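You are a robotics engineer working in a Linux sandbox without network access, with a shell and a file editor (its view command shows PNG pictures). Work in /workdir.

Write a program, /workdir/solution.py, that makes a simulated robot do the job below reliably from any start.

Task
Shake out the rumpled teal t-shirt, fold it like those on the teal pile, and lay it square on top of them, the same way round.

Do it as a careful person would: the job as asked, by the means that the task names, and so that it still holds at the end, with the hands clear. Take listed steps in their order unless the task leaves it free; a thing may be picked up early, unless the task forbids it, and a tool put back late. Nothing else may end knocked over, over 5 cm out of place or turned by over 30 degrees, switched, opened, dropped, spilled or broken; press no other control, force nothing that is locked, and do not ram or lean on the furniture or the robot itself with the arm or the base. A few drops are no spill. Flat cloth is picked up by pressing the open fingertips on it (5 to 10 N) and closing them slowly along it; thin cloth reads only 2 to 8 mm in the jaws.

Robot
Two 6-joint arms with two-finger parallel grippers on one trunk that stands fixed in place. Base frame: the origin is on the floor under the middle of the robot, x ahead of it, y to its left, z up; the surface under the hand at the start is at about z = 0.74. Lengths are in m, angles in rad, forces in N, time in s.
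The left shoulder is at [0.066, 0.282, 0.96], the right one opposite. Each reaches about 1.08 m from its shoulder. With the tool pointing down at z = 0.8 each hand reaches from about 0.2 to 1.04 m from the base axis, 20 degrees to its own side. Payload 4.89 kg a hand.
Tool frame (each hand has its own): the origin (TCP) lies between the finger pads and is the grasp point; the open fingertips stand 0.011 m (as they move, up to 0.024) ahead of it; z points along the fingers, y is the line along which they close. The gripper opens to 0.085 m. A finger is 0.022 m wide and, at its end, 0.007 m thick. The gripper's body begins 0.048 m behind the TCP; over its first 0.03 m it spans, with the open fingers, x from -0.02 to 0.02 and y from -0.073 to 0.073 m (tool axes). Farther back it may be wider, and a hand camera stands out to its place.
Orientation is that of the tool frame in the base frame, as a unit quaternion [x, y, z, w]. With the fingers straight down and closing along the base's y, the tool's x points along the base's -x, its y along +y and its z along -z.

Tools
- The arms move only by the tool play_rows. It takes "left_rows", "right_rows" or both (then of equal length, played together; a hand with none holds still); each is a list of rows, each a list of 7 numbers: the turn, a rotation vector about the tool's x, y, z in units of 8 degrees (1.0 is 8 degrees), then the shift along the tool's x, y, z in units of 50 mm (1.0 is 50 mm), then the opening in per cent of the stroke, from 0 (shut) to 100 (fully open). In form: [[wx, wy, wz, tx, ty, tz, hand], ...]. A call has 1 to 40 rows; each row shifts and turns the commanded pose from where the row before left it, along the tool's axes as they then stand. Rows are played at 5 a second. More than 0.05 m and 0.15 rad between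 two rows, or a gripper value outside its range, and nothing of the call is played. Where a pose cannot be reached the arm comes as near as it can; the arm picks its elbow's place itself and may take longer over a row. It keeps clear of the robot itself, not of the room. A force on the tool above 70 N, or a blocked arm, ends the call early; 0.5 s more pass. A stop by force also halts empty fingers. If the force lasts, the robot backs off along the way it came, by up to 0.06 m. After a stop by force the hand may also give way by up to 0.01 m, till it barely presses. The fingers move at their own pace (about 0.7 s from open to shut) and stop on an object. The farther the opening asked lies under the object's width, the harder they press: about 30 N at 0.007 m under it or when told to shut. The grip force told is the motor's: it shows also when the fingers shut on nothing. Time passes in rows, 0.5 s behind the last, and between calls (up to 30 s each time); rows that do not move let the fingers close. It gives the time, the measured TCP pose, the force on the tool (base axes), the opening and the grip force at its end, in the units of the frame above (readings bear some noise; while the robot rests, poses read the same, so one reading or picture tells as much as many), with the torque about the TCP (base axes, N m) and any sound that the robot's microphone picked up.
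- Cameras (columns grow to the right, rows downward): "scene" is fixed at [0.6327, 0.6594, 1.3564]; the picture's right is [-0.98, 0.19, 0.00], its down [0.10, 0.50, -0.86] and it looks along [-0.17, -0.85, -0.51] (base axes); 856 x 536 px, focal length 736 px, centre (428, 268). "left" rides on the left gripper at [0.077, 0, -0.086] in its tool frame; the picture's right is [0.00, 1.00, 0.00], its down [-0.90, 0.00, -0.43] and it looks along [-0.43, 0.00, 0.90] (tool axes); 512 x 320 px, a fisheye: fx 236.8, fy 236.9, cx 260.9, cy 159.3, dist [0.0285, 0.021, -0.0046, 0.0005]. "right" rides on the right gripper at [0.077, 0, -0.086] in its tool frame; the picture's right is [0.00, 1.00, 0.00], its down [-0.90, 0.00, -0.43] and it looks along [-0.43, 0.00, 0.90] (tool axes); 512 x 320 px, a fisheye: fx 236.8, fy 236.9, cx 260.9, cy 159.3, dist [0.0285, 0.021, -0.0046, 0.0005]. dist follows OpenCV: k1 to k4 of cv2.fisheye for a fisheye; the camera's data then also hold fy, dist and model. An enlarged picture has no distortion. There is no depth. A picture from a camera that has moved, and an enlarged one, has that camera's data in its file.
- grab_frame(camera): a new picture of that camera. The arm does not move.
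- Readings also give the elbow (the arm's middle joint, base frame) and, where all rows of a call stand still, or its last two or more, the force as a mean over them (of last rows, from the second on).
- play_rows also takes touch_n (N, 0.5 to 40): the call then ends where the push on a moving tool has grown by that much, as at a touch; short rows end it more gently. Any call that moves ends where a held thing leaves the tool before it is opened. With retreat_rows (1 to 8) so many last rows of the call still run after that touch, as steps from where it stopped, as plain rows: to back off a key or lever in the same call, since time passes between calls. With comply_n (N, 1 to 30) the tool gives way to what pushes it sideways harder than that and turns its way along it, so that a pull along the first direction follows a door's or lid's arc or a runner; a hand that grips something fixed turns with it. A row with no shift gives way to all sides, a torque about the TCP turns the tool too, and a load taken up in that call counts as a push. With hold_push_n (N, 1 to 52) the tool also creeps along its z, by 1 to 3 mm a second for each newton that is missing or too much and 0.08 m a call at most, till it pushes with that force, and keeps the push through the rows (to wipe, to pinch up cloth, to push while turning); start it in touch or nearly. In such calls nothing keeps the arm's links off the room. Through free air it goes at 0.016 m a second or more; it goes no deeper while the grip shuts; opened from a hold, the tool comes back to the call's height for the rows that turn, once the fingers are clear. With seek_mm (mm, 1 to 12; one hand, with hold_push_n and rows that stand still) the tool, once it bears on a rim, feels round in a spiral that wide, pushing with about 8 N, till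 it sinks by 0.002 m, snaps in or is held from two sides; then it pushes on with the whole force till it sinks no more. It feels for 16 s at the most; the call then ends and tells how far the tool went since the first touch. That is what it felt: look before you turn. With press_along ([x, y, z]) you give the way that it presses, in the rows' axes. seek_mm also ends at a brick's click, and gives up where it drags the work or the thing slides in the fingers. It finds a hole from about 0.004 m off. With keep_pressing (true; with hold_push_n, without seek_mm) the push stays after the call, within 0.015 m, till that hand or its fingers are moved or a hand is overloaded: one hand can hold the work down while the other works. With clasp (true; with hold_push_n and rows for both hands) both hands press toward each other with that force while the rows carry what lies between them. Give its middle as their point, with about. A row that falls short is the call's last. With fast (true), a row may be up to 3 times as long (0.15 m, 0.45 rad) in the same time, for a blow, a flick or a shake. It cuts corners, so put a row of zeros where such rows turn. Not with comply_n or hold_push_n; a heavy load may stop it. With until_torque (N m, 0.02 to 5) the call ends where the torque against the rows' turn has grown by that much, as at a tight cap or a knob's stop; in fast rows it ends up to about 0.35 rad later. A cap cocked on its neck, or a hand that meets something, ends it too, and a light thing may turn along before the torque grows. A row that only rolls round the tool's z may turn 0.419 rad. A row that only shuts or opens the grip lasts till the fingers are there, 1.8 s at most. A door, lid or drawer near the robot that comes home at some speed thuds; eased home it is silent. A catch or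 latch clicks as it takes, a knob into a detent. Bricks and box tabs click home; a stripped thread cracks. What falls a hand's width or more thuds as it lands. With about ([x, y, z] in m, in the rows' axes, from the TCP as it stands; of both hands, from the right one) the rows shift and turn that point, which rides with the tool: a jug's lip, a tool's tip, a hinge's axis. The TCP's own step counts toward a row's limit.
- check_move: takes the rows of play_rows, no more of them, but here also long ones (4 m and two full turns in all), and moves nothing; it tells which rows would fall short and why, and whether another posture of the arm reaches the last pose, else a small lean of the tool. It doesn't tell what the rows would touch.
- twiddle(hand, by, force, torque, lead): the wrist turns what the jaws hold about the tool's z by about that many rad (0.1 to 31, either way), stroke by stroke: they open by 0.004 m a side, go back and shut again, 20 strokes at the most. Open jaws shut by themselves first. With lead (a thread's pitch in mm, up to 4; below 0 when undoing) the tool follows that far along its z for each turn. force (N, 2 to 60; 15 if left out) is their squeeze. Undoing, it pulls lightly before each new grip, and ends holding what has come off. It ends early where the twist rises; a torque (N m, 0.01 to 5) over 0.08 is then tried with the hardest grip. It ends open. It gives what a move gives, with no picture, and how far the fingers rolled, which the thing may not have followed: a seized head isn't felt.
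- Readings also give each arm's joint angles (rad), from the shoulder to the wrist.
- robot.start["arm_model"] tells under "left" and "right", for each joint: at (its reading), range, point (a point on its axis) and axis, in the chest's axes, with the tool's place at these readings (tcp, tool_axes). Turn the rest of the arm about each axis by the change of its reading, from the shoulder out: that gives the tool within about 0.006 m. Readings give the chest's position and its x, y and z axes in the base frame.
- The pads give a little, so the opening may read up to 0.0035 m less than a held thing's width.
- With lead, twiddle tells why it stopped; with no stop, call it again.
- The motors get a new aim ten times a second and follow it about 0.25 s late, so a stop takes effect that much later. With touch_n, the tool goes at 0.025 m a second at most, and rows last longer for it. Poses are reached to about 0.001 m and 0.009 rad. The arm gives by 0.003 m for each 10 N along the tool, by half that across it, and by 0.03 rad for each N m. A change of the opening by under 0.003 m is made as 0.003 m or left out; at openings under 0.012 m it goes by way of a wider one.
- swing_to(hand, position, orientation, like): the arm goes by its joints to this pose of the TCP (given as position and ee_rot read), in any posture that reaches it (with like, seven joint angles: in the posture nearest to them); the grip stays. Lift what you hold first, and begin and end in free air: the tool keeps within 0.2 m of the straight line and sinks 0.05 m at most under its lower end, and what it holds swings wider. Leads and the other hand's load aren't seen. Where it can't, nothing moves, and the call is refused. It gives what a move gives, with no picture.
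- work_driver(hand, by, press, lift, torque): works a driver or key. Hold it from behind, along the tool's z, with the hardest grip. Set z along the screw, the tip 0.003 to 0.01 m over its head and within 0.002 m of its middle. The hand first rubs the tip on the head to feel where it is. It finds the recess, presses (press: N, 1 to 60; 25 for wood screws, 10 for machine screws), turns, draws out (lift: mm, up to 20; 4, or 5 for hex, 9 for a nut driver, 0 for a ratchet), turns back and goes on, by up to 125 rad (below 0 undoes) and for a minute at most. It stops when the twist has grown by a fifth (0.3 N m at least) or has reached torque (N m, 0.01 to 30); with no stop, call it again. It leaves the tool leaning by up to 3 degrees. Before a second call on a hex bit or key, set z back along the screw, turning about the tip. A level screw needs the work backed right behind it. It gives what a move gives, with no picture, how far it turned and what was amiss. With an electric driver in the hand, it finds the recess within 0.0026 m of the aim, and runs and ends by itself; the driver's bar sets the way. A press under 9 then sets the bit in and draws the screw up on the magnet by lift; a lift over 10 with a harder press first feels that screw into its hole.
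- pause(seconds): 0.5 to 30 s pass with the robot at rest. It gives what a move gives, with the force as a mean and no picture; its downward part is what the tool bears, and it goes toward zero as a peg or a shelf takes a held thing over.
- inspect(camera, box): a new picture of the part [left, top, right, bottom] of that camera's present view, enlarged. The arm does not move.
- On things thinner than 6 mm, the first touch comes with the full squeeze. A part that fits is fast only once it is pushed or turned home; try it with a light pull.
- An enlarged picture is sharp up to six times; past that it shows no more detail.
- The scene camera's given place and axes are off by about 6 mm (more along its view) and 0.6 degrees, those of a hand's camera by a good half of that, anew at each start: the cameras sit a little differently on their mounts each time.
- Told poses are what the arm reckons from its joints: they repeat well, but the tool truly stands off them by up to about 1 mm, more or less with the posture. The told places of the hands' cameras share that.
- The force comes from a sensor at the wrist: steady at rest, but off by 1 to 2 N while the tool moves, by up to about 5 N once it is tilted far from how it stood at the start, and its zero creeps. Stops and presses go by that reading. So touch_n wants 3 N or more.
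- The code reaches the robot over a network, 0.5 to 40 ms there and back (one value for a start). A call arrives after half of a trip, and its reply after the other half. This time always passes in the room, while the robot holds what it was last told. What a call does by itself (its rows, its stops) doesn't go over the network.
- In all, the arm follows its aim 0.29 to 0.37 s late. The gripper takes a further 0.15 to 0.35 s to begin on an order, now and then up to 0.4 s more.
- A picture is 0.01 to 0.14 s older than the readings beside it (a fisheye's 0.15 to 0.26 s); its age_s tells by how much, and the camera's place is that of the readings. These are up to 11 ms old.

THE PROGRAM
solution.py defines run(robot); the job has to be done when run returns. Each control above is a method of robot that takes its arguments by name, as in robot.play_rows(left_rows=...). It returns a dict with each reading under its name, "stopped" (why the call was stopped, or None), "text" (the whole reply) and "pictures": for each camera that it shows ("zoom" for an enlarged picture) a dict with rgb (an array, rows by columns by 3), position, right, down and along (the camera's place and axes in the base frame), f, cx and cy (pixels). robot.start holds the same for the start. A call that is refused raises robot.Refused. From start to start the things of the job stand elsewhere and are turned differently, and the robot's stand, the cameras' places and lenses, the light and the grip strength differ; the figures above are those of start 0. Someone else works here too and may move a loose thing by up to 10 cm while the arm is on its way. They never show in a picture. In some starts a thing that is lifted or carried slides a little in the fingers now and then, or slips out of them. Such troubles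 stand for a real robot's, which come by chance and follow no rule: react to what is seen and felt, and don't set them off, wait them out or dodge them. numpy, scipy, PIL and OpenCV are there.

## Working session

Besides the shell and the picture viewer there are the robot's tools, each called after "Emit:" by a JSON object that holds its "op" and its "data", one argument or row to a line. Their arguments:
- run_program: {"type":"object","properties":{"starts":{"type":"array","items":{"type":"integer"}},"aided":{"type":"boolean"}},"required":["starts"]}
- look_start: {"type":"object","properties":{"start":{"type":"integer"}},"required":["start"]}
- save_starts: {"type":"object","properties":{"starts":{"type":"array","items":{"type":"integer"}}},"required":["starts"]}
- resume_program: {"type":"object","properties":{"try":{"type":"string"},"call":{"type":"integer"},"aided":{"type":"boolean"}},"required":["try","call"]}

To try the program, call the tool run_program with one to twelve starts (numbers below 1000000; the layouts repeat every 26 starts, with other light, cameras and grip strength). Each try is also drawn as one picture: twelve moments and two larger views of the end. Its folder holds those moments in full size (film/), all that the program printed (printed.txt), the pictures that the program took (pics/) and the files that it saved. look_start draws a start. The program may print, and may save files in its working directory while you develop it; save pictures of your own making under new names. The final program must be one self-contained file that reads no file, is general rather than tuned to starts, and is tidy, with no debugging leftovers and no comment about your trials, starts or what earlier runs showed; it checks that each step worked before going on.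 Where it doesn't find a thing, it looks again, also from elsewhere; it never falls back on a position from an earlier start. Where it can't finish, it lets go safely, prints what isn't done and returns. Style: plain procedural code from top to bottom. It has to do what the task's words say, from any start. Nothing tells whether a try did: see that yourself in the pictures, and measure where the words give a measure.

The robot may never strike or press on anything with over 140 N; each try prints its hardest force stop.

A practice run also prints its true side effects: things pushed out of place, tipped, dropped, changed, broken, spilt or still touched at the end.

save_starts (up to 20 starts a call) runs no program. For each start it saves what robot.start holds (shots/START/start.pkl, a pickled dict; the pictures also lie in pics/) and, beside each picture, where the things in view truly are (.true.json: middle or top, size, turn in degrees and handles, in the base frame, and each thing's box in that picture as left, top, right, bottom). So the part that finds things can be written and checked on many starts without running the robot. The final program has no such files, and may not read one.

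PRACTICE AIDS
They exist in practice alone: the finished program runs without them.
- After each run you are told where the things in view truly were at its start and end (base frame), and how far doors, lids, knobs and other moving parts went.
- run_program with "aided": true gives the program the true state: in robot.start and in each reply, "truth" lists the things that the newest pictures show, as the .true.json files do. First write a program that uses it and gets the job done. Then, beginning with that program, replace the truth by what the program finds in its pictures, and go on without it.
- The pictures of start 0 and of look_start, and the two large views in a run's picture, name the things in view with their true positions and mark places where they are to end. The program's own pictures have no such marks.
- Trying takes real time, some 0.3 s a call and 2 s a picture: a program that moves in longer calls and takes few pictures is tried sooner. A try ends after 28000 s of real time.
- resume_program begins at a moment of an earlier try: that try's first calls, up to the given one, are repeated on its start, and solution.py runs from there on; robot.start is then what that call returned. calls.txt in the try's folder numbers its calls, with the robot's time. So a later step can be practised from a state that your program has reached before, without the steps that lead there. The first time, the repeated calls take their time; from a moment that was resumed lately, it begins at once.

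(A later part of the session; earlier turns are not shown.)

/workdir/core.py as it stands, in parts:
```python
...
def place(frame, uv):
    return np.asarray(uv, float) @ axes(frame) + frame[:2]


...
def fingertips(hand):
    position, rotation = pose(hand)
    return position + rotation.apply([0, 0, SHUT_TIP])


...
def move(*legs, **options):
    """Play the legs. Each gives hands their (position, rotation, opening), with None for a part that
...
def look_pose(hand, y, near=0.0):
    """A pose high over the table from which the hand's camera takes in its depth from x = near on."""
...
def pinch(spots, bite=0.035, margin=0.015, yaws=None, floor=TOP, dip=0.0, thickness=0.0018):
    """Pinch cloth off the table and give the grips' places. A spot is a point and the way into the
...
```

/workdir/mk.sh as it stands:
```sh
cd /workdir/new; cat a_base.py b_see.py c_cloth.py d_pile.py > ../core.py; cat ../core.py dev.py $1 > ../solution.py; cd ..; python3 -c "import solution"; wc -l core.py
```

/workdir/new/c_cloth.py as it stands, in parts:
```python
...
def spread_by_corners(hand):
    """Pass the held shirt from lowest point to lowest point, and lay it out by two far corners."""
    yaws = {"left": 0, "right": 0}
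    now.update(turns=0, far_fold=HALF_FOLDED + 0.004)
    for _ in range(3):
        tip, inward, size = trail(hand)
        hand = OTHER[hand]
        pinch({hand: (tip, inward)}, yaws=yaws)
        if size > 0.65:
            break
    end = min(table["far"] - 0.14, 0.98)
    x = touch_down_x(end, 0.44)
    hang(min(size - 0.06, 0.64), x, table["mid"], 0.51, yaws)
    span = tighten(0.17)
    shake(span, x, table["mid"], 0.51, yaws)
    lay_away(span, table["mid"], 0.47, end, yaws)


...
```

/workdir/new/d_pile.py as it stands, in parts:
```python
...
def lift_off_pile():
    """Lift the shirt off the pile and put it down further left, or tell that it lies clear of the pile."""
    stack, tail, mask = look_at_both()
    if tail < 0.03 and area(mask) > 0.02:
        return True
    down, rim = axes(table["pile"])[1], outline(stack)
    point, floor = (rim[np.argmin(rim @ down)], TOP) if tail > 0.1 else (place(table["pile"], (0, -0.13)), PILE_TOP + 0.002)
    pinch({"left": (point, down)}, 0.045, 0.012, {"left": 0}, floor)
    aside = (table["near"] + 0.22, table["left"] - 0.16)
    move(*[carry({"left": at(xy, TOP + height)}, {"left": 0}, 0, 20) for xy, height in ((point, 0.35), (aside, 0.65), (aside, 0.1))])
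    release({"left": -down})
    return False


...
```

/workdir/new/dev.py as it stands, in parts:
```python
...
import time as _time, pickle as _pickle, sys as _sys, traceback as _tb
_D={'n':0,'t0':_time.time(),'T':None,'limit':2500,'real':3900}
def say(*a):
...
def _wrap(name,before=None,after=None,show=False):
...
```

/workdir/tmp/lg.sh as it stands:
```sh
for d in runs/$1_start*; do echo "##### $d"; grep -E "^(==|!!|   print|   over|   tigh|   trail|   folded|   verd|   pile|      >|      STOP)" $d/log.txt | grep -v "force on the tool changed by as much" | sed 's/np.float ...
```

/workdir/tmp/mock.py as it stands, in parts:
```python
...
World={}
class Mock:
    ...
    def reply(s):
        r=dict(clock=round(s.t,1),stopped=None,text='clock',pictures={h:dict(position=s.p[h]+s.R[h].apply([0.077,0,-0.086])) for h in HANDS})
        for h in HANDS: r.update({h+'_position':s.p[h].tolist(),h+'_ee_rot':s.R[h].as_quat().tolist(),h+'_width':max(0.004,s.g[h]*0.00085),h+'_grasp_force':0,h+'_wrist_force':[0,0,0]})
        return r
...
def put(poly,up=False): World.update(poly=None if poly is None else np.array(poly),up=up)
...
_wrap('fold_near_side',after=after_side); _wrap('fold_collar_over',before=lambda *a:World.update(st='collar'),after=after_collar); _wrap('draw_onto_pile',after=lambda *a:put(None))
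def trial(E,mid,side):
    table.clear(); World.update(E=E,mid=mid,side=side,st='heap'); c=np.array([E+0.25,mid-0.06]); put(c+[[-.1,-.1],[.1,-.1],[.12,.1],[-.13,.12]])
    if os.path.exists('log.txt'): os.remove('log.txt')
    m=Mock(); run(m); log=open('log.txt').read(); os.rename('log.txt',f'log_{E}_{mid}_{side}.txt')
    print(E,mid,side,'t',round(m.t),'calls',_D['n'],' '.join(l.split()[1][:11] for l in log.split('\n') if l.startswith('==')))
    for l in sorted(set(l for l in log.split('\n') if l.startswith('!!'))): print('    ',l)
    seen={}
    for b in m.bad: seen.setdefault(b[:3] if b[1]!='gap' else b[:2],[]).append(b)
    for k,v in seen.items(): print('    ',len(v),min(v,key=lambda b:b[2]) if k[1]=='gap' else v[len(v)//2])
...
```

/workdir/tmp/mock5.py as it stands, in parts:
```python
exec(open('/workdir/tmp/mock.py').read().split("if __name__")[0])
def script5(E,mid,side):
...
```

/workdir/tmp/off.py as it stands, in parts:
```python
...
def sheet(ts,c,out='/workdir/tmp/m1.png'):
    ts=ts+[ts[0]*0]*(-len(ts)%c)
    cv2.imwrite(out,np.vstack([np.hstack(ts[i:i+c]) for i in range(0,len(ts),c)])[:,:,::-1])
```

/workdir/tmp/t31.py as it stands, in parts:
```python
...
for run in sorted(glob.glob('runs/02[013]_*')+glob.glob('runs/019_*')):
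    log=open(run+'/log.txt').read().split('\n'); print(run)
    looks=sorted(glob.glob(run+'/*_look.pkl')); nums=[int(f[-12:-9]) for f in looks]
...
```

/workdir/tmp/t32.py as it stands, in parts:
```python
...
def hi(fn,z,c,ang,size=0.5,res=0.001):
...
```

```bash
cd /workdir && python3 - <<'EOF'
s=open('tmp/mock.py').read()
s=s.replace("h+'_width':max(0.004,","h+'_width':max(0.005,")
if 'LIFT' not in s:
    s=s.replace("def trial(E","""if os.environ.get('LIFT'):
    _ls=lies_square
    def lies_square():
        return _ls() and World.get('lifted',False)
    def _lifted(out,*a):
        if not out: World['lifted']=True; c=fingertips('left')[:2]; put(c+[[-.1,-.1],[.1,-.1],[.12,.1],[-.13,.12]]); World['st']='heap'
    _wrap('lift_off_pile',after=_lifted); _D['limit']=600
def trial(E""").replace("st='heap'); c=","st='heap',lifted=False); c=")
open('tmp/mock.py','w').write(s)
EOF
(LIFT=1 python3 tmp/mock.py 1:3 & LIFT=1 python3 tmp/mock.py 3:6; wait); FIT=1 python3 tmp/sh.py 0.9 4 023:57:all
```

```text
0.44 -0.17 1 t 404 calls 306 spread_by_c spread_by_s turn_over fold_near_s fold_collar push_pile turn_pile draw_onto_p lift_off_pi lift_off_pi turn_pile push_pile spread_by_c spread_by_s turn_over fold_near_s fold_collar push_pile turn_pile draw_onto_p turn_pile push_pile
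     9 ('lift_off_pile<managed131', 'gap', 0.049)
0.54 0.03 1 t 394 calls 306 spread_by_c spread_by_s turn_over fold_near_s fold_collar push_pile turn_pile draw_onto_p lift_off_pi lift_off_pi turn_pile push_pile spread_by_c spread_by_s turn_over fold_near_s fold_collar push_pile turn_pile draw_onto_p turn_pile push_pile
     1 ('release<fold_collar_over74', 'r', 'far', [0.82, 0.26, 0.87], 0.822, 0.93)
     7 ('lift_off_pile<managed131', 'gap', 0.025)
     1 ('release<fold_collar_over230', 'r', 'far', [0.82, 0.26, 0.87], 0.822, 0.93)
0.49 0.19 -1 t 419 calls 326 spread_by_c spread_by_s turn_over turn_over fold_near_s fold_collar push_pile turn_pile draw_onto_p lift_off_pi lift_off_pi turn_pile push_pile spread_by_c spread_by_s turn_over turn_over fold_near_s fold_collar push_pile turn_pile draw_onto_p turn_pile push_pile
     7 ('lift_off_pile<managed141', 'gap', 0.027)
0.29 -0.02 1 t 397 calls 306 spread_by_c spread_by_s turn_over fold_near_s fold_collar push_pile turn_pile draw_onto_p lift_off_pi lift_off_pi turn_pile push_pile spread_by_c spread_by_s turn_over fold_near_s fold_collar push_pile turn_pile draw_onto_p turn_pile push_pile
     7 ('lift_off_pile<managed131', 'gap', 0.058)
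0.19 0.17 -1 t 416 calls 326 spread_by_c spread_by_s turn_over turn_over fold_near_s fold_collar push_pile turn_pile draw_onto_p lift_off_pi lift_off_pi turn_pile push_pile spread_by_c spread_by_s turn_over turn_over fold_near_s fold_collar push_pile turn_pile draw_onto_p turn_pile push_pile
     7 ('lift_off_pile<managed141', 'gap', 0.072)Traceback (most recent call last):
  File "/workdir/tmp/sh.py", line 21, in <module>
    P={'o':pattern(OPEN_SIDE,OPEN_SIDE),'h':pattern(OPEN_SIDE,FOLDED_SIDE),'s':pattern(FOLDED_SIDE,FOLDED_SIDE),'f':folded_pattern()}[FIT]
      ~~~~~~~~~~~~~~~~~~~~~~~~~~~~~~~~~~~~~~~~~~~~~~~~~~~~~~~~~~~~~~~~~~~~~~~~~~~~~~~~~~~~~~~~~~~~~~~~~~~~~~~~~~~~~~~~~~~~~~~~~~~~~~~^^^^^
KeyError: '1'
```

View /workdir/tmp/m1.png

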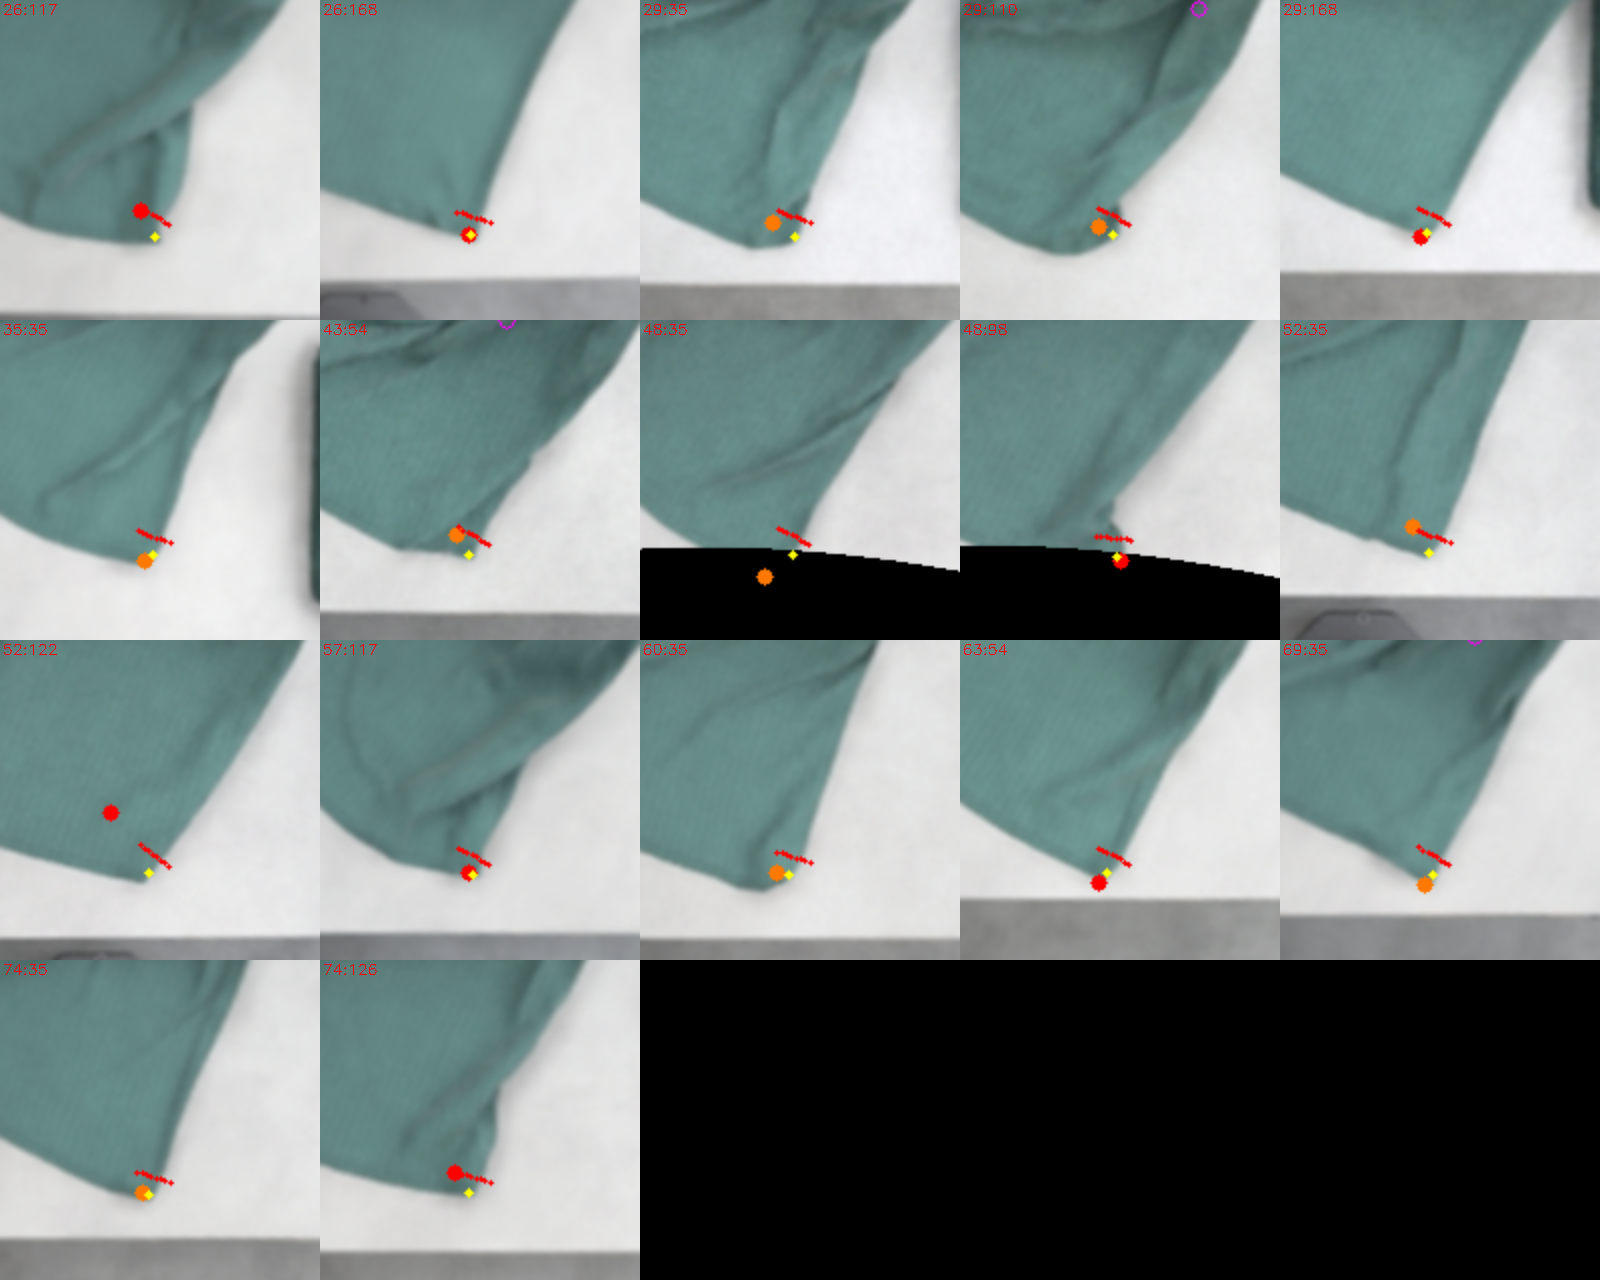

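```bash
cd /workdir && python3 - <<'EOF'
s=open('new/d_pile.py').read()
a='''    pinch({"left": (point, down)}, 0.045'''
s=s.replace(a,'''    move({"right": look_pose("right", -0.62)}, fast=True)
'''+a)
open('new/d_pile.py','w').write(s)
EOF
sh mk.sh; (LIFT=1 python3 tmp/mock.py 1:3 & LIFT=1 python3 tmp/mock.py 4:6; wait) | cut -c1-150; FIT=o python3 tmp/sh.py 0.9 4 023:57:all
```

```text
1218 core.py
0.44 -0.17 1 t 405 calls 307 spread_by_c spread_by_s turn_over fold_near_s fold_collar push_pile turn_pile draw_onto_p lift_off_pi lift_off_pi turn_pi
0.54 0.03 1 t 395 calls 307 spread_by_c spread_by_s turn_over fold_near_s fold_collar push_pile turn_pile draw_onto_p lift_off_pi lift_off_pi turn_pil
     1 ('release<fold_collar_over74', 'r', 'far', [0.82, 0.26, 0.87], 0.822, 0.93)
     1 ('release<fold_collar_over231', 'r', 'far', [0.82, 0.26, 0.87], 0.822, 0.93)
0.29 -0.02 1 t 398 calls 307 spread_by_c spread_by_s turn_over fold_near_s fold_collar push_pile turn_pile draw_onto_p lift_off_pi lift_off_pi turn_pi
0.19 0.17 -1 t 418 calls 327 spread_by_c spread_by_s turn_over turn_over fold_near_s fold_collar push_pile turn_pile draw_onto_p lift_off_pi lift_off_
```

View /workdir/tmp/m1.png

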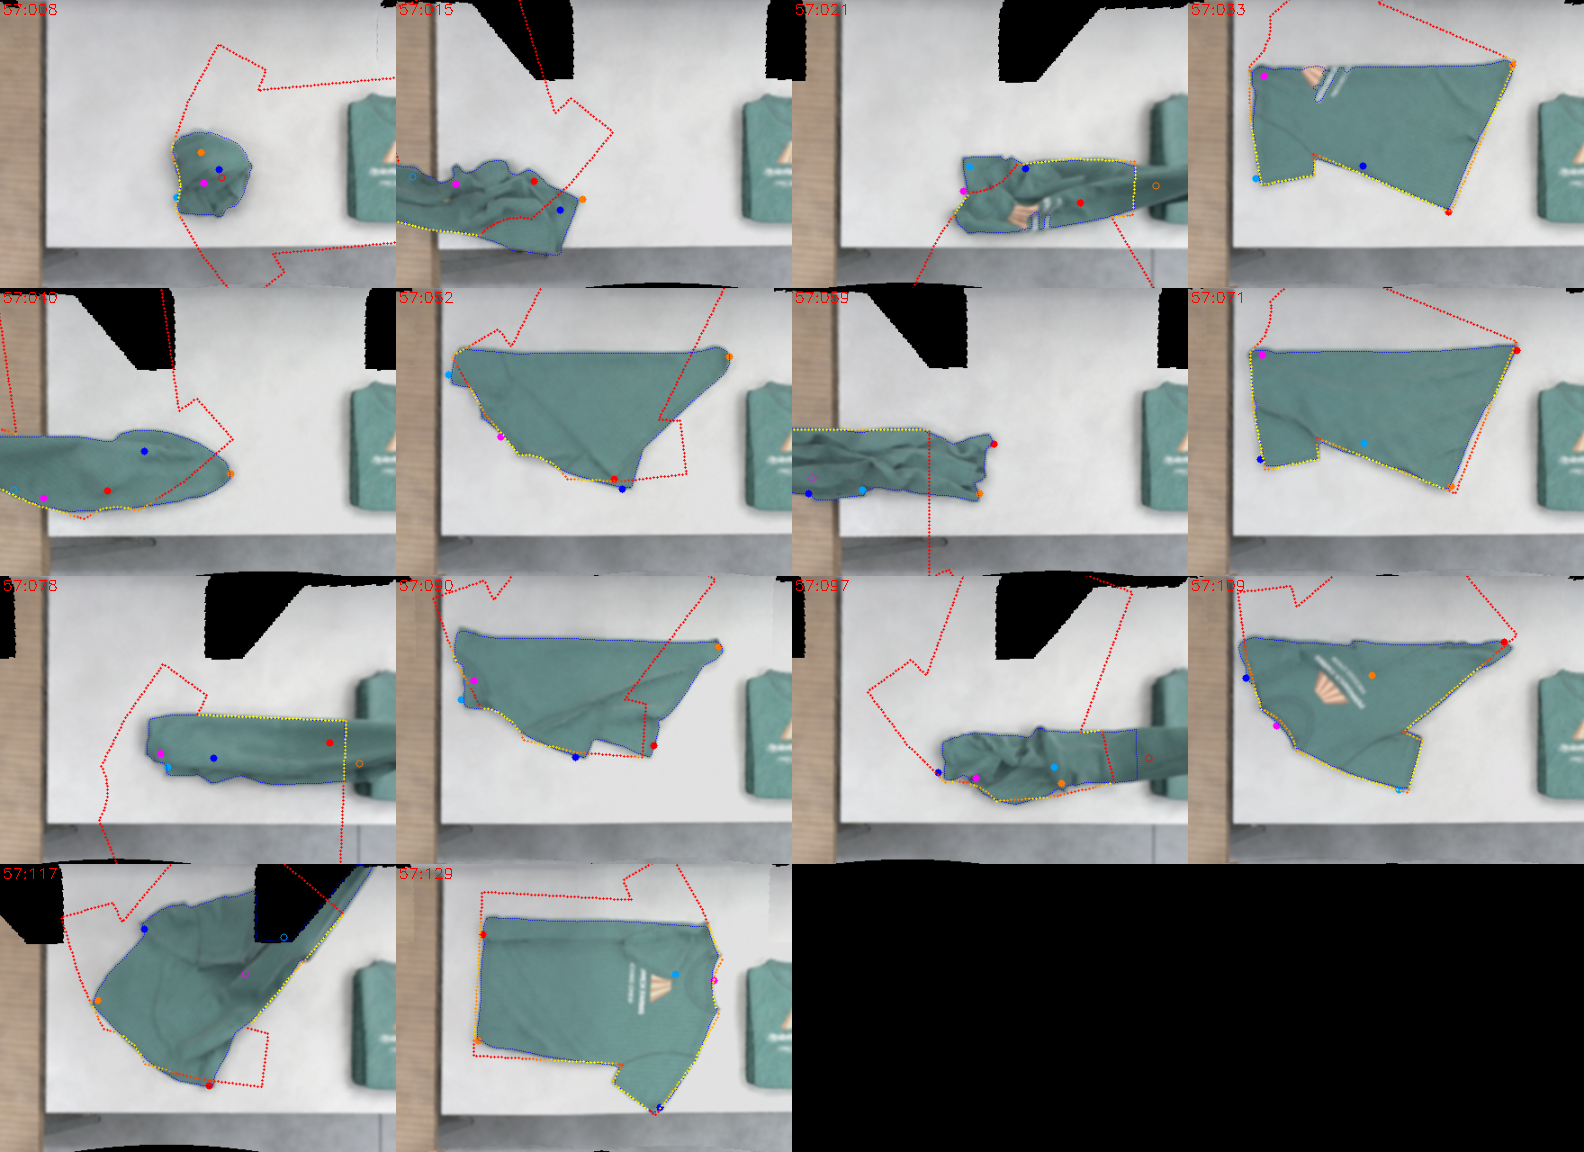

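```bash
cd /workdir && sed -i 's/if size > 0.65:/if size > 0.62:/' new/c_cloth.py && sed -i "s/'real':3900/'real':4200/" new/dev.py && sh mk.sh
```

```text
1218 core.py
```

Emit:
{"op": "run_program", "data": {
  "starts": [95,100,87,91,81,78],
  "aided": true
}}

```text
start 95: the program ran to its end; ended at 361 s after 218 calls; force stops 0; side effects: none; picture: runs/024_start95/film.png
truly, at the start (base frame, m): teal t-shirt middle [0.723, -0.039, 0.785], its own corners (two of the hem, then the upper outer ends) [[0.723, -0.051, 0.795], [0.808, -0.021, 0.741], [0.747, -0.052, 0.741], [0.712, 0.086, 0.741]], the middle of its top edge [0.725, -0.001, 0.744], 13% lying open; folded teal t-shirt middle [0.791, -0.534, 0.769], turned -89.0 degrees; folded teal t-shirt middle [0.808, -0.529, 0.749], turned -91.0 degrees
truly, at the end (base frame, m): teal t-shirt middle [0.783, -0.528, 0.792], its own corners (two of the hem, then the upper outer ends) [[0.934, -0.464, 0.789], [0.921, -0.569, 0.783], [0.838, -0.457, 0.81], [0.775, -0.447, 0.788]], the middle of its top edge [0.95, -0.524, 0.788], 27% lying open

start 100: the program ran to its end; ended at 467 s after 288 calls; force stops 0; side effects: crew tee is still touched; picture: runs/024_start100/film.png
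truly, at the start (base frame, m): teal t-shirt middle [0.704, -0.235, 0.785], its own corners (two of the hem, then the upper outer ends) [[0.702, -0.247, 0.795], [0.789, -0.222, 0.741], [0.727, -0.249, 0.741], [0.699, -0.11, 0.741]], the middle of its top edge [0.707, -0.197, 0.744], 13% lying open; folded teal t-shirt middle [0.691, -0.734, 0.769], turned -89.0 degrees; folded teal t-shirt middle [0.708, -0.729, 0.749], turned -91.0 degrees
truly, at the end (base frame, m): teal t-shirt middle [0.684, -0.194, 0.796], its own corners (two of the hem, then the upper outer ends) [[0.459, 0.102, 0.742], [0.882, 0.108, 0.744], [0.775, -0.415, 0.741], [0.52, -0.269, 1.047]], the middle of its top edge [0.675, -0.295, 0.747], 59% lying open

start 87: the program ran to its end; ended at 279 s after 188 calls; force stops 0; side effects: none; picture: runs/024_start87/film.png
truly, at the start (base frame, m): teal t-shirt middle [0.38, 0.178, 0.785], its own corners (two of the hem, then the upper outer ends) [[0.38, 0.166, 0.795], [0.463, 0.203, 0.741], [0.405, 0.168, 0.741], [0.358, 0.302, 0.741]], the middle of its top edge [0.378, 0.217, 0.744], 13% lying open
truly, at the end (base frame, m): teal t-shirt middle [0.423, -0.383, 0.79], its own corners (two of the hem, then the upper outer ends) [[0.563, -0.302, 0.789], [0.567, -0.44, 0.787], [0.488, -0.323, 0.789], [0.481, -0.424, 0.786]], the middle of its top edge [0.601, -0.386, 0.781], 29% lying open

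start 91: the program ran to its end; ended at 369 s after 193 calls; force stops 0; side effects: crew tee is still touched; picture: runs/024_start91/film.png
truly, at the start (base frame, m): teal t-shirt middle [0.525, -0.085, 0.785], its own corners (two of the hem, then the upper outer ends) [[0.528, -0.097, 0.795], [0.602, -0.045, 0.741], [0.551, -0.091, 0.741], [0.482, 0.033, 0.741]], the middle of its top edge [0.517, -0.047, 0.744], 13% lying open; folded teal t-shirt middle [0.541, -0.584, 0.769], turned -89.0 degrees; folded teal t-shirt middle [0.558, -0.579, 0.749], turned -91.0 degrees
truly, at the end (base frame, m): teal t-shirt middle [0.615, 0.104, 0.773], its own corners (two of the hem, then the upper outer ends) [[0.519, 0.298, 0.75], [0.688, 0.307, 0.746], [0.572, 0.137, 0.796], [0.572, 0.086, 0.745]], the middle of its top edge [0.621, 0.142, 0.892], 30% lying open

start 81: the program ran to its end; ended at 294 s after 190 calls; force stops 0; side effects: none; picture: runs/024_start81/film.png
truly, at the start (base frame, m): teal t-shirt middle [0.716, 0.117, 0.785], its own corners (two of the hem, then the upper outer ends) [[0.717, 0.105, 0.795], [0.797, 0.148, 0.741], [0.741, 0.108, 0.741], [0.686, 0.239, 0.741]], the middle of its top edge [0.711, 0.156, 0.744], 13% lying open; folded teal t-shirt middle [0.741, -0.384, 0.769], turned -89.0 degrees
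truly, at the end (base frame, m): teal t-shirt middle [0.714, -0.376, 0.791], its own corners (two of the hem, then the upper outer ends) [[0.843, -0.326, 0.788], [0.842, -0.423, 0.785], [0.775, -0.306, 0.793], [0.77, -0.338, 0.784]], the middle of its top edge [0.899, -0.389, 0.781], 28% lying open

start 78: the program ran to its end; ended at 395 s after 211 calls; force stops 0; side effects: crew tee is still touched; picture: runs/024_start78/film.png
truly, at the start (base frame, m): teal t-shirt middle [0.628, -0.004, 0.785], its own corners (two of the hem, then the upper outer ends) [[0.626, -0.016, 0.795], [0.713, 0.008, 0.741], [0.65, -0.019, 0.741], [0.625, 0.122, 0.741]], the middle of its top edge [0.632, 0.034, 0.744], 13% lying open
truly, at the end (base frame, m): teal t-shirt middle [0.772, 0.014, 0.745], its own corners (two of the hem, then the upper outer ends) [[0.931, 0.38, 0.745], [0.629, 0.358, 0.742], [0.46, -0.146, 0.742], [0.803, -0.177, 0.75]], the middle of its top edge [0.807, -0.291, 0.742], 78% lying open; folded teal t-shirt middle [0.658, -0.479, 0.749], turned -91.0 degrees; folded teal t-shirt middle [0.641, -0.484, 0.769], turned -89.0 degrees
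```

```bash
cd /workdir && sh tmp/lg.sh 024 | sed -E 's/folded_frame \(\(\[ ?/ff [/g' | cut -c1-420
```

```text
##### runs/024_start100
 P 0.0
== corners 14 ['left'] trail 0.655 tighten 0.650 P 0.002
== corners 35 ['right'] trail 0.781 tighten 0.750 P 0.005
== corners 56 ['left'] trail 0.778 tighten 0.753 P 0.009
== shoulders 75 tighten 0.607 P 0.010
== turn_over 97 [0.141] P 0.0
== fold_near_side 110 P 0.0 overhang 0.005 verdict strip_frame True
== fold_collar_over 120 P 0.011 ff [0.614, 0.163, 3.144]), (0.287), (0.372)) verdict is_neat False ff [0.614, 0.163, 3.144]), (0.287), (0.372)) overhang 0.007 ff [0.613, 0.162, 3.145]), (0.288), (0.371)) ff [0.676, -0.731, 1.583]), (0.270), (0.341)) pile [ 0.676 -0.731 1.583] ff [0.676, -0.731, 1.581 ]), (0.269), (0.339)) pile [ 0.676 -0.731 1.581 ]
== push_pile 145 [(-0.300)] ff [0.673, -0.300, 1.615]), (0.267), (0.340)) pile [ 0.673 -0.300 1.615]
== turn_pile 154 ff [0.609, -0.238, 3.137]), (0.270), (0.344)) pile [ 0.609 -0.238 3.137]
== draw_onto_pile 175 pile both [ 0.608 -0.237 3.139] tail 0.011 area 0.103 ff [0.613, 0.161, 3.134]), (0.288), (0.368)) pile both [ 0.607 -0.265 3.152] tail 0.041 area 0.0 overhang 0.031 verdict lies_square False pile both [ 0.607 -0.264 3.139] tail 0.036 area 0.0 overhang 0.026 verdict lies_square False
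== lift_off_pile 192 pile both [ 0.607 -0.263 3.135] tail 0.036 area 0.0
== lift_off_pile 202 pile both [ 0.607 -0.240 3.117] tail 0.012 area 0.036 ff [0.609, -0.241, 3.142]), (0.270), (0.346)) pile [ 0.609 -0.241 3.142]
== turn_pile 210 ff [0.662, -0.298, 1.562 ]), (0.269), (0.341)) pile [ 0.662 -0.298 1.562 ]
== push_pile 228 [(-0.731)] ff [0.669 , -0.730, 1.617]), (0.269), (0.342)) pile [ 0.669 -0.730 1.617] P 0.005
== corners 244 ['left'] trail 0.790 tighten 0.724 P 0.0
== shoulders 263 tighten 0.559 P 0.0
== corners 287 ['right']
##### runs/024_start78
 P 0.0
== corners 14 ['left'] trail 0.668 tighten 0.702 P 0.0
== corners 35 ['right'] trail 0.758 tighten 0.759 P 0.0
== shoulders 54 tighten 0.610 P 0.0
== turn_over 76 [0.175] P 0.007
== turn_over 89 [0.141] P 0.0
== turn_over 102 [0.175] P 0.008
== turn_over 115 [(0.141)] P 0.0
== turn_over 128 [0.175] P 0.005
== corners 143 ['left'] trail 0.768 tighten 0.698 P 0.001
== corners 164 ['right'] trail 0.776 tighten 0.774 P 0.0
== shoulders 183 tighten 0.593 P 0.0
== turn_over 205 [0.175]
##### runs/024_start81
 P 0.0
== corners 14 ['left'] trail 0.661 tighten 0.715 P 0.0
== shoulders 33 tighten 0.573 P 0.0
== turn_over 55 [0.175] P 0.006
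== turn_over 68 [0.141] P 0.0
== fold_near_side 81 P 0.0 overhang -0.002 verdict strip_frame True
== fold_collar_over 91 P 0.011 ff [0.674, 0.168, 3.195]), (0.270), (0.341)) overhang 0.010 verdict is_neat True ff [0.674, 0.169, 3.198]), (0.270), (0.342)) ff [0.731, -0.386, 1.581]), (0.269), (0.336)) pile [ 0.731 -0.386 1.581] ff [0.731, -0.386, 1.581]), (0.269), (0.336)) pile [ 0.731 -0.386 1.581]
== push_pile 116 [(-0.278)] ff [0.726 , -0.283, 1.619]), (0.266), (0.336)) pile [ 0.726 -0.283 1.619]
== turn_pile 125 ff [0.693 , -0.228, 3.165]), (0.265), (0.339)) pile [ 0.693 -0.228 3.165]
== draw_onto_pile 146 pile both [ 0.693 -0.224 3.162] tail 0.000 area 0.092 ff [0.672, 0.175, 3.196]), (0.272), (0.343)) pile both [ 0.695 -0.246 3.165] tail 0.022 area 0.0 overhang 0.012 verdict lies_square True ff [0.696, -0.235, 3.158]), (0.275), (0.358)) pile [ 0.696 -0.235 3.158]
== turn_pile 163
 > right hand out of reach, approached as far as the arm can: row 5 (row 5: the arm would meet the other arm; short by 0.006 m and 0.0 rad) ff [0.736, -0.275, 1.548]), (0.275), (0.349)) pile [ 0.736 -0.275 1.548]
== push_pile 181 [(-0.386)] ff [0.733, -0.382, 1.524]), (0.274), (0.350)) pile [ 0.733 -0.382 1.524]
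##### runs/024_start87
 P 0.0
== corners 14 ['left'] trail 0.678 tighten 0.721 P 0.0
== shoulders 33 tighten 0.614 P 0.0
== turn_over 55 [0.175] P 0.006
== turn_over 68 [0.141] P 0.0
== fold_near_side 81 P 0.0 overhang 0.004 verdict strip_frame True
== fold_collar_over 91
 > right hand out of reach, approached as far as the arm can: row 7 (row 7: joint 3 at its end (1 is at the shoulder); short by 0.009 m and 0.0 rad) P 0.010 ff [0.558, 0.250, 3.139]), (0.295), (0.342)) overhang 0.011 verdict is_neat True ff [0.558, 0.249, 3.142]), (0.295), (0.339)) ff [0.428, -0.385, 1.590]), (0.270), (0.343)) pile [ 0.428 -0.385 1.590] ff [0.429, -0.385, 1.590]), (0.270), (0.342)) pile [ 0.429 -0.38
== push_pile 116 [(-0.198)] ff [0.422, -0.202 , 1.643]), (0.267), (0.341)) pile [ 0.422 -0.202 1.643]
== turn_pile 125 ff [0.551, -0.143, 3.189 ]), (0.268), (0.343)) pile [ 0.551 -0.143 3.189 ]
== draw_onto_pile 143 pile both [ 0.551 -0.142 3.187] tail 0.005 area 0.098 ff [0.555, 0.253, 3.139]), (0.294), (0.344)) pile both [ 0.550 -0.163 3.189] tail 0.024 area 0.0 overhang 0.014 verdict lies_square True ff [0.549, -0.152, 3.194]), (0.296), (0.356)) pile [ 0.549 -0.152 3.194]
== turn_pile 160 ff [0.422, -0.199, 1.549]), (0.295), (0.354)) pile [ 0.422 -0.199 1.549]
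== push_pile 179 [(-0.385)] ff [0.427, -0.384, 1.576 ]), (0.295), (0.353)) pile [ 0.427 -0.384 1.576 ]
##### runs/024_start91
 P 0.0
== corners 14 ['left'] trail 0.650 tighten 0.712 P 0.0
== corners 35 ['right'] trail 0.745 tighten 0.775 P 0.0
== shoulders 54 tighten 0.599 P 0.0
== corners 78 ['right'] trail 0.686 tighten 0.688 P 0.0
== shoulders 97
!! next_step the arms are in each other's way [('shoulders', 776), ('pinch', 570), ('pinch_poses', 562)]
== corners 105 ['right'] trail 0.688 tighten 0.662 P 0.003
== corners 126 ['right'] trail 0.743 tighten 0.753 P 0.009
== shoulders 145 tighten 0.599 P 0.009
== turn_over 167 [0.141] P 0.0
== fold_near_side 180 P 0.0 overhang 0.015 verdict strip_frame True
== fold_collar_over 190
##### runs/024_start95
 P 0.0
== corners 14 ['left'] trail 0.698 tighten 0.726 P 0.0
== shoulders 33 tighten 0.580 P 0.0
== corners 57 ['right'] trail 0.775 tighten 0.734 P 0.010
== shoulders 76 tighten 0.599 P 0.008
== turn_over 98 [0.141] P 0.0
== fold_near_side 111 P 0.0 overhang 0.000 verdict strip_frame True
== fold_collar_over 121 P 0.009 ff [0.744, 0.096, 3.150]), (0.278), (0.333)) overhang 0.008 verdict is_neat True ff [0.744, 0.096, 3.150]), (0.278), (0.333)) ff [0.788, -0.539, 1.583]), (0.269), (0.331)) pile [ 0.788 -0.539 1.583] ff [0.788, -0.539, 1.583]), (0.269), (0.332)) pile [ 0.788 -0.539 1.583]
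== push_pile 146 [(-0.348)] ff [0.782, -0.355, 1.624 ]), (0.267), (0.330)) pile [ 0.782 -0.355 1.624 ]
== turn_pile 155 ff [0.752, -0.297, 3.086]), (0.265), (0.340)) pile [ 0.752 -0.297 3.086]
== draw_onto_pile 174 pile both [ 0.752 -0.293 3.089] tail 0.008 area 0.089 ff [0.744, 0.098, 3.150]), (0.277), (0.329)) pile both [ 0.751 -0.312 3.128] tail 0.028 area 0.0 overhang 0.018 verdict lies_square True ff [0.751, -0.304, 3.127]), (0.275), (0.351)) pile [ 0.751 -0.304 3.127]
== turn_pile 191 ff [0.801, -0.345, 1.544]), (0.281), (0.336)) pile [ 0.801 -0.345 1.544]
== push_pile 209 [(-0.539)] ff [0.808, -0.539, 1.602]), (0.277), (0.336)) pile [ 0.808 -0.539 1.602]
```

```bash
cd /workdir && cat > tmp/t37.py <<'EOF'
import sys
src=open('/workdir/tmp/t32.py').read().split("if __name__")[0]; exec(src)
import re
ts=[]
for a in sys.argv[1:]:
    run,st=a.split(':'); d=f'runs/{run}_start{st}'; log=open(d+'/log.txt').read().split('\n')
    n=0; ev=[]
    for i,l in enumerate(log):
        m=re.match(r' *(\d+) \w',l)
        if l.startswith('== draw'): ev.append(('draw',int(l.split()[2])))
    pk=sorted(int(f[-12:-9]) for f in glob.glob(d+'/*.pkl'))
    piles=[np.array(re.findall(r'-?\d+\.\d*',l.split('[')[1].split(']')[0]),float) for l in log if l.startswith('   pile')]
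    boths=[np.array(re.findall(r'-?\d+\.\d*',l.split('[')[1].split(']')[0]),float) for l in log if l.startswith('   pile both')]
    k=[p for p in pk if p>ev[0][1]]
    f=lambda n:f'{d}/{n:03d}_look.pkl'
    b=boths[0]
    ts+=hi(f(k[0]),0.775,b[:2],b[2])+hi(f(k[0]),0.75,place(b,(0,-0.395)),b[2])+hi(f(k[1]),0.785,b[:2],b[2])+hi(f(pk[-1]),0.785,piles[-1][:2],piles[-1][2])[-1:]
sheet(ts,4)
EOF
python3 tmp/t37.py 024:95 024:87 024:81 024:100; grep -H "pinch<draw_onto_pile\[1[0-9]\|draw_onto_pile<managed\|pinch<fold_collar_over\[1[0-9]\|fold_collar_over<next\|pinch<spread_by_shoulders\[1" runs/024_start*/log.txt | sed 's/runs\/024_//; s/\/log.txt//' | cut -c1-200
```

```text
start100: 77 pinch<spread_by_shoulders[10] t=133.0 R1263 | l [0.848, 0.108, 0.767] F[-0.8, 1.3, 3.8] w0.004 | r [0.634, -0.17, 0.766] F[-1.1, 1.3, 5.3] w0.0029
start100: 85 pinch<spread_by_shoulders[10] t=154.7 R1449 | l [0.538, -0.276, 0.766] F[0.1, -0.9, 5.3] w0.0047 | r [0.93, -0.388, 1.029] F[-0.6, -0.5, -0.5] w0.0029
start100:122 pinch<fold_collar_over[10] t=221.3 R2137 | l [0.499, -0.355, 0.769] F[0.6, 0.7, 8.7] w0.004 | r [0.733, -0.357, 0.768] F[-0.7, -2.0, 8.5] w0.0068
start100:123 fold_collar_over<next_step[15] t=225.2 R2264 | l [0.499, 0.118, 0.912] F[0.6, 1.0, 1.0] w0.0036 | r [0.73, 0.113, 0.909] F[-0.9, 0.2, 0.0] w0.0051
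start100:127 fold_collar_over<next_step[10] t=229.3 R2324 | l [0.5, 0.286, 0.786] F[3.8, -0.4, 0.8] w0.0036 | r [0.73, 0.269, 0.789] F[-1.0, -0.3, 1.9] w0.0051
start100:181 pinch<draw_onto_pile[10] t=292.5 R2523 | l [0.509, 0.003, 0.771] F[0.5, -0.7, 8.2] w0.0076 | r [0.723, 0.009, 0.772] F[-1.1, -2.1, 8.4] w0.0076
start100:182 draw_onto_pile<managed[26] t=298.7 R2614 | l [0.495, -0.407, 0.821] F[3.0, 2.5, 3.4] w0.0072 | r [0.712, -0.412, 0.821] F[-1.6, 1.0, 1.5] w0.0072
start100:265 pinch<spread_by_shoulders[10] t=418.5 R3632 | l [0.668, -0.29, 0.767] F[-0.2, -0.8, 6.0] w0.004 | r [0.947, -0.513, 0.769] F[-2.0, -1.7, 9.1] w0.0061
start100:273 pinch<spread_by_shoulders[10] t=441.1 R3941 | l [0.605, -0.248, 0.767] F[-0.6, -0.7, 5.6] w0.0032 | r [0.927, -0.393, 1.027] F[-0.7, -0.6, -0.5] w0.004
start78: 56 pinch<spread_by_shoulders[10] t=93.5 R927 | l [0.579, 0.049, 0.767] F[0.0, -1.9, 5.1] w0.0047 | r [0.808, -0.216, 0.767] F[-0.1, -1.0, 4.7] w0.0036
start78: 64 pinch<spread_by_shoulders[10] t=115.9 R1152 | l [0.488, -0.01, 0.766] F[-0.1, -1.6, 2.4] w0.0032 | r [0.883, -0.173, 1.022] F[-0.7, 1.6, -0.4] w0.0032
start78:185 pinch<spread_by_shoulders[10] t=337.7 R3513 | l [0.581, 0.045, 0.766] F[-1.0, -1.0, 6.0] w0.0036 | r [0.79, -0.234, 0.767] F[-0.6, -0.7, 5.0] w0.0051
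start78:193 pinch<spread_by_shoulders[10] t=358.1 R3770 | l [0.517, 0.015, 0.767] F[0.0, -1.0, 4.4] w0.0025 | r [0.882, -0.178, 1.022] F[-0.6, 2.1, -0.5] w0.0029
start81: 35 pinch<spread_by_shoulders[10] t=54.3 R537 | l [0.911, 0.498, 0.768] F[-1.6, 1.6, 6.2] w0.0039 | r [0.65, 0.263, 0.767] F[-0.3, 1.1, 3.8] w0.0043
start81: 43 pinch<spread_by_shoulders[10] t=75.2 R756 | l [0.619, -0.023, 0.767] F[0.2, -1.1, 1.5] w0.0043 | r [0.928, -0.176, 1.077] F[-0.5, -0.1, -2.3] w0.0035
start81: 93 pinch<fold_collar_over[10] t=163.3 R1468 | l [0.56, -0.112, 0.768] F[0.1, -2.5, 6.2] w0.0043 | r [0.778, -0.114, 0.769] F[0.7, -1.9, 8.3] w0.007
start81: 94 fold_collar_over<next_step[19] t=168.8 R1546 | l [0.555, 0.113, 0.911] F[1.0, -0.3, 0.0] w0.0031 | r [0.775, 0.101, 0.909] F[-0.7, -1.1, 0.7] w0.0039
start81: 98 fold_collar_over<next_step[10] t=173.7 R1615 | l [0.563, 0.297, 0.785] F[1.7, 0.9, 1.4] w0.0031 | r [0.78, 0.271, 0.781] F[-1.1, -3.9, 1.9] w0.0039
start81:152 pinch<draw_onto_pile[10] t=240.8 R1940 | l [0.58, 0.026, 0.774] F[0.6, -2.7, 9.9] w0.0086 | r [0.784, 0.038, 0.774] F[0.3, -2.6, 10.4] w0.0082
start81:153 draw_onto_pile<managed[25] t=246.8 R2218 | l [0.589, -0.379, 0.819] F[1.2, 3.2, 3.0] w0.007 | r [0.795, -0.391, 0.82] F[-0.7, -0.8, 1.6] w0.007
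start87: 35 pinch<spread_by_shoulders[10] t=52.2 R487 | l [0.647, 0.506, 0.766] F[-0.3, 0.3, 2.6] w0.0031 | r [0.374, 0.288, 0.766] F[-0.2, 1.9, 5.0] w0.0056
start87: 43 pinch<spread_by_shoulders[10] t=73.7 R690 | l [0.367, -0.054, 0.766] F[-0.7, -1.3, 5.2] w0.0036 | r [0.678, -0.174, 1.121] F[0.0, 1.5, -0.8] w0.0025
start87: 93 pinch<fold_collar_over[10] t=155.9 R1343 | l [0.437, -0.12, 0.769] F[-0.3, -2.4, 8.3] w0.0059 | r [0.662, -0.121, 0.769] F[0.2, -2.0, 8.1] w0.0036
start87: 94 fold_collar_over<next_step[17] t=160.9 R1421 | l [0.434, 0.205, 0.91] F[0.5, -0.5, -0.4] w0.0028 | r [0.657, 0.198, 0.91] F[-0.5, 0.0, 0.5] w0.0036
start87: 98 fold_collar_over<next_step[10] t=164.9 R1477 | l [0.453, 0.388, 0.786] F[3.0, 1.2, 1.2] w0.0025 | r [0.672, 0.367, 0.785] F[-0.9, 0.0, 1.6] w0.0036
start87:149 pinch<draw_onto_pile[10] t=226.1 R1655 | l [0.448, 0.114, 0.771] F[0.3, -2.8, 7.7] w0.0087 | r [0.67, 0.112, 0.772] F[-0.3, -2.7, 6.6] w0.0084
start87:150 draw_onto_pile<managed[26] t=232.9 R1760 | l [0.448, -0.306, 0.819] F[0.4, 0.0, 0.2] w0.0084 | r [0.667, -0.304, 0.818] F[-0.4, 0.5, 1.4] w0.0076
start91: 56 pinch<spread_by_shoulders[10] t=95.2 R950 | l [0.498, -0.076, 0.767] F[-0.8, -0.7, 5.4] w0.0049 | r [0.745, -0.323, 0.766] F[-1.1, -1.0, 4.4] w0.0029
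start91: 64 pinch<spread_by_shoulders[10] t=117.1 R1228 | l [0.401, -0.078, 0.767] F[-0.5, -1.2, 5.9] w0.0029 | r [0.786, -0.248, 1.021] F[0.5, -1.2, -1.2] w0.0029
start91: 99 pinch<spread_by_shoulders[10] t=184.1 R1780 | l [0.62, -0.024, 0.77] F[-2.3, -1.1, 10.8] w0.0052 | r [0.791, -0.317, 0.768] F[-1.2, -0.5, 6.3] w0.0029
start91:147 pinch<spread_by_shoulders[10] t=284.7 R3134 | l [0.724, 0.277, 0.767] F[-1.0, 1.8, 6.4] w0.0043 | r [0.496, 0.01, 0.766] F[-0.3, 1.0, 4.3] w0.0049
start91:155 pinch<spread_by_shoulders[10] t=306.2 R3505 | l [0.403, -0.123, 0.768] F[0.2, -1.5, 7.4] w0.0032 | r [0.785, -0.241, 1.02] F[1.1, -1.7, -0.7] w0.0029
start91:192 pinch<fold_collar_over[10] t=364.5 R4163 | l [0.514, -0.297, 0.769] F[1.3, -1.3, 6.6] w0.0029 | r [0.746, -0.306, 0.769] F[-0.2, -1.7, 7.1] w0.004
start91:193 fold_collar_over<next_step[16] t=369.3 R4213 | l [0.5, 0.159, 0.913] F[1.0, 0.3, -0.4] w0.0029 | r [0.735, 0.144, 0.911] F[-0.5, -0.5, 0.3] w0.0036
start95: 35 pinch<spread_by_shoulders[10] t=54.0 R519 | l [0.962, 0.334, 0.768] F[-1.9, 1.0, 5.8] w0.0068 | r [0.681, 0.121, 0.766] F[-0.6, 1.0, 2.8] w0.0053
start95: 43 pinch<spread_by_shoulders[10] t=74.5 R735 | l [0.705, -0.003, 0.766] F[-0.9, -1.6, 3.2] w0.0035 | r [0.928, -0.197, 1.134] F[-0.1, -1.0, 0.2] w0.0048
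start95: 78 pinch<spread_by_shoulders[10] t=143.2 R1319 | l [0.605, -0.046, 0.766] F[-1.2, -1.5, 3.0] w0.004 | r [0.868, -0.274, 0.766] F[-0.8, -0.7, 3.4] w0.0024
start95: 86 pinch<spread_by_shoulders[10] t=164.1 R1525 | l [0.634, -0.081, 0.766] F[-1.0, -1.3, 3.3] w0.0024 | r [0.928, -0.195, 1.133] F[0.1, -0.6, 0.8] w0.0024
start95:123 pinch<fold_collar_over[10] t=231.0 R2267 | l [0.617, -0.275, 0.769] F[0.4, -2.2, 7.9] w0.0035 | r [0.833, -0.283, 0.768] F[-0.5, -1.6, 6.7] w0.0044
start95:124 fold_collar_over<next_step[18] t=236.8 R2335 | l [0.614, 0.057, 0.91] F[0.9, -1.3, 0.7] w0.0033 | r [0.828, 0.042, 0.911] F[0.6, 0.5, -0.4] w0.004
start95:128 fold_collar_over<next_step[11] t=241.0 R2386 | l [0.635, 0.244, 0.785] F[2.5, -1.2, 1.6] w0.0033 | r [0.843, 0.224, 0.785] F[2.7, 1.1, 0.7] w0.004
start95:180 pinch<draw_onto_pile[10] t=301.5 R2567 | l [0.64, -0.046, 0.773] F[0.3, -2.6, 8.1] w0.0073 | r [0.85, -0.036, 0.772] F[0.1, -1.2, 5.2] w0.0053
start95:181 draw_onto_pile<managed[26] t=307.6 R2665 | l [0.632, -0.432, 0.813] F[5.1, 3.4, 8.0] w0.0068 | r [0.843, -0.458, 0.819] F[2.0, 1.7, 0.2] w0.0053
```

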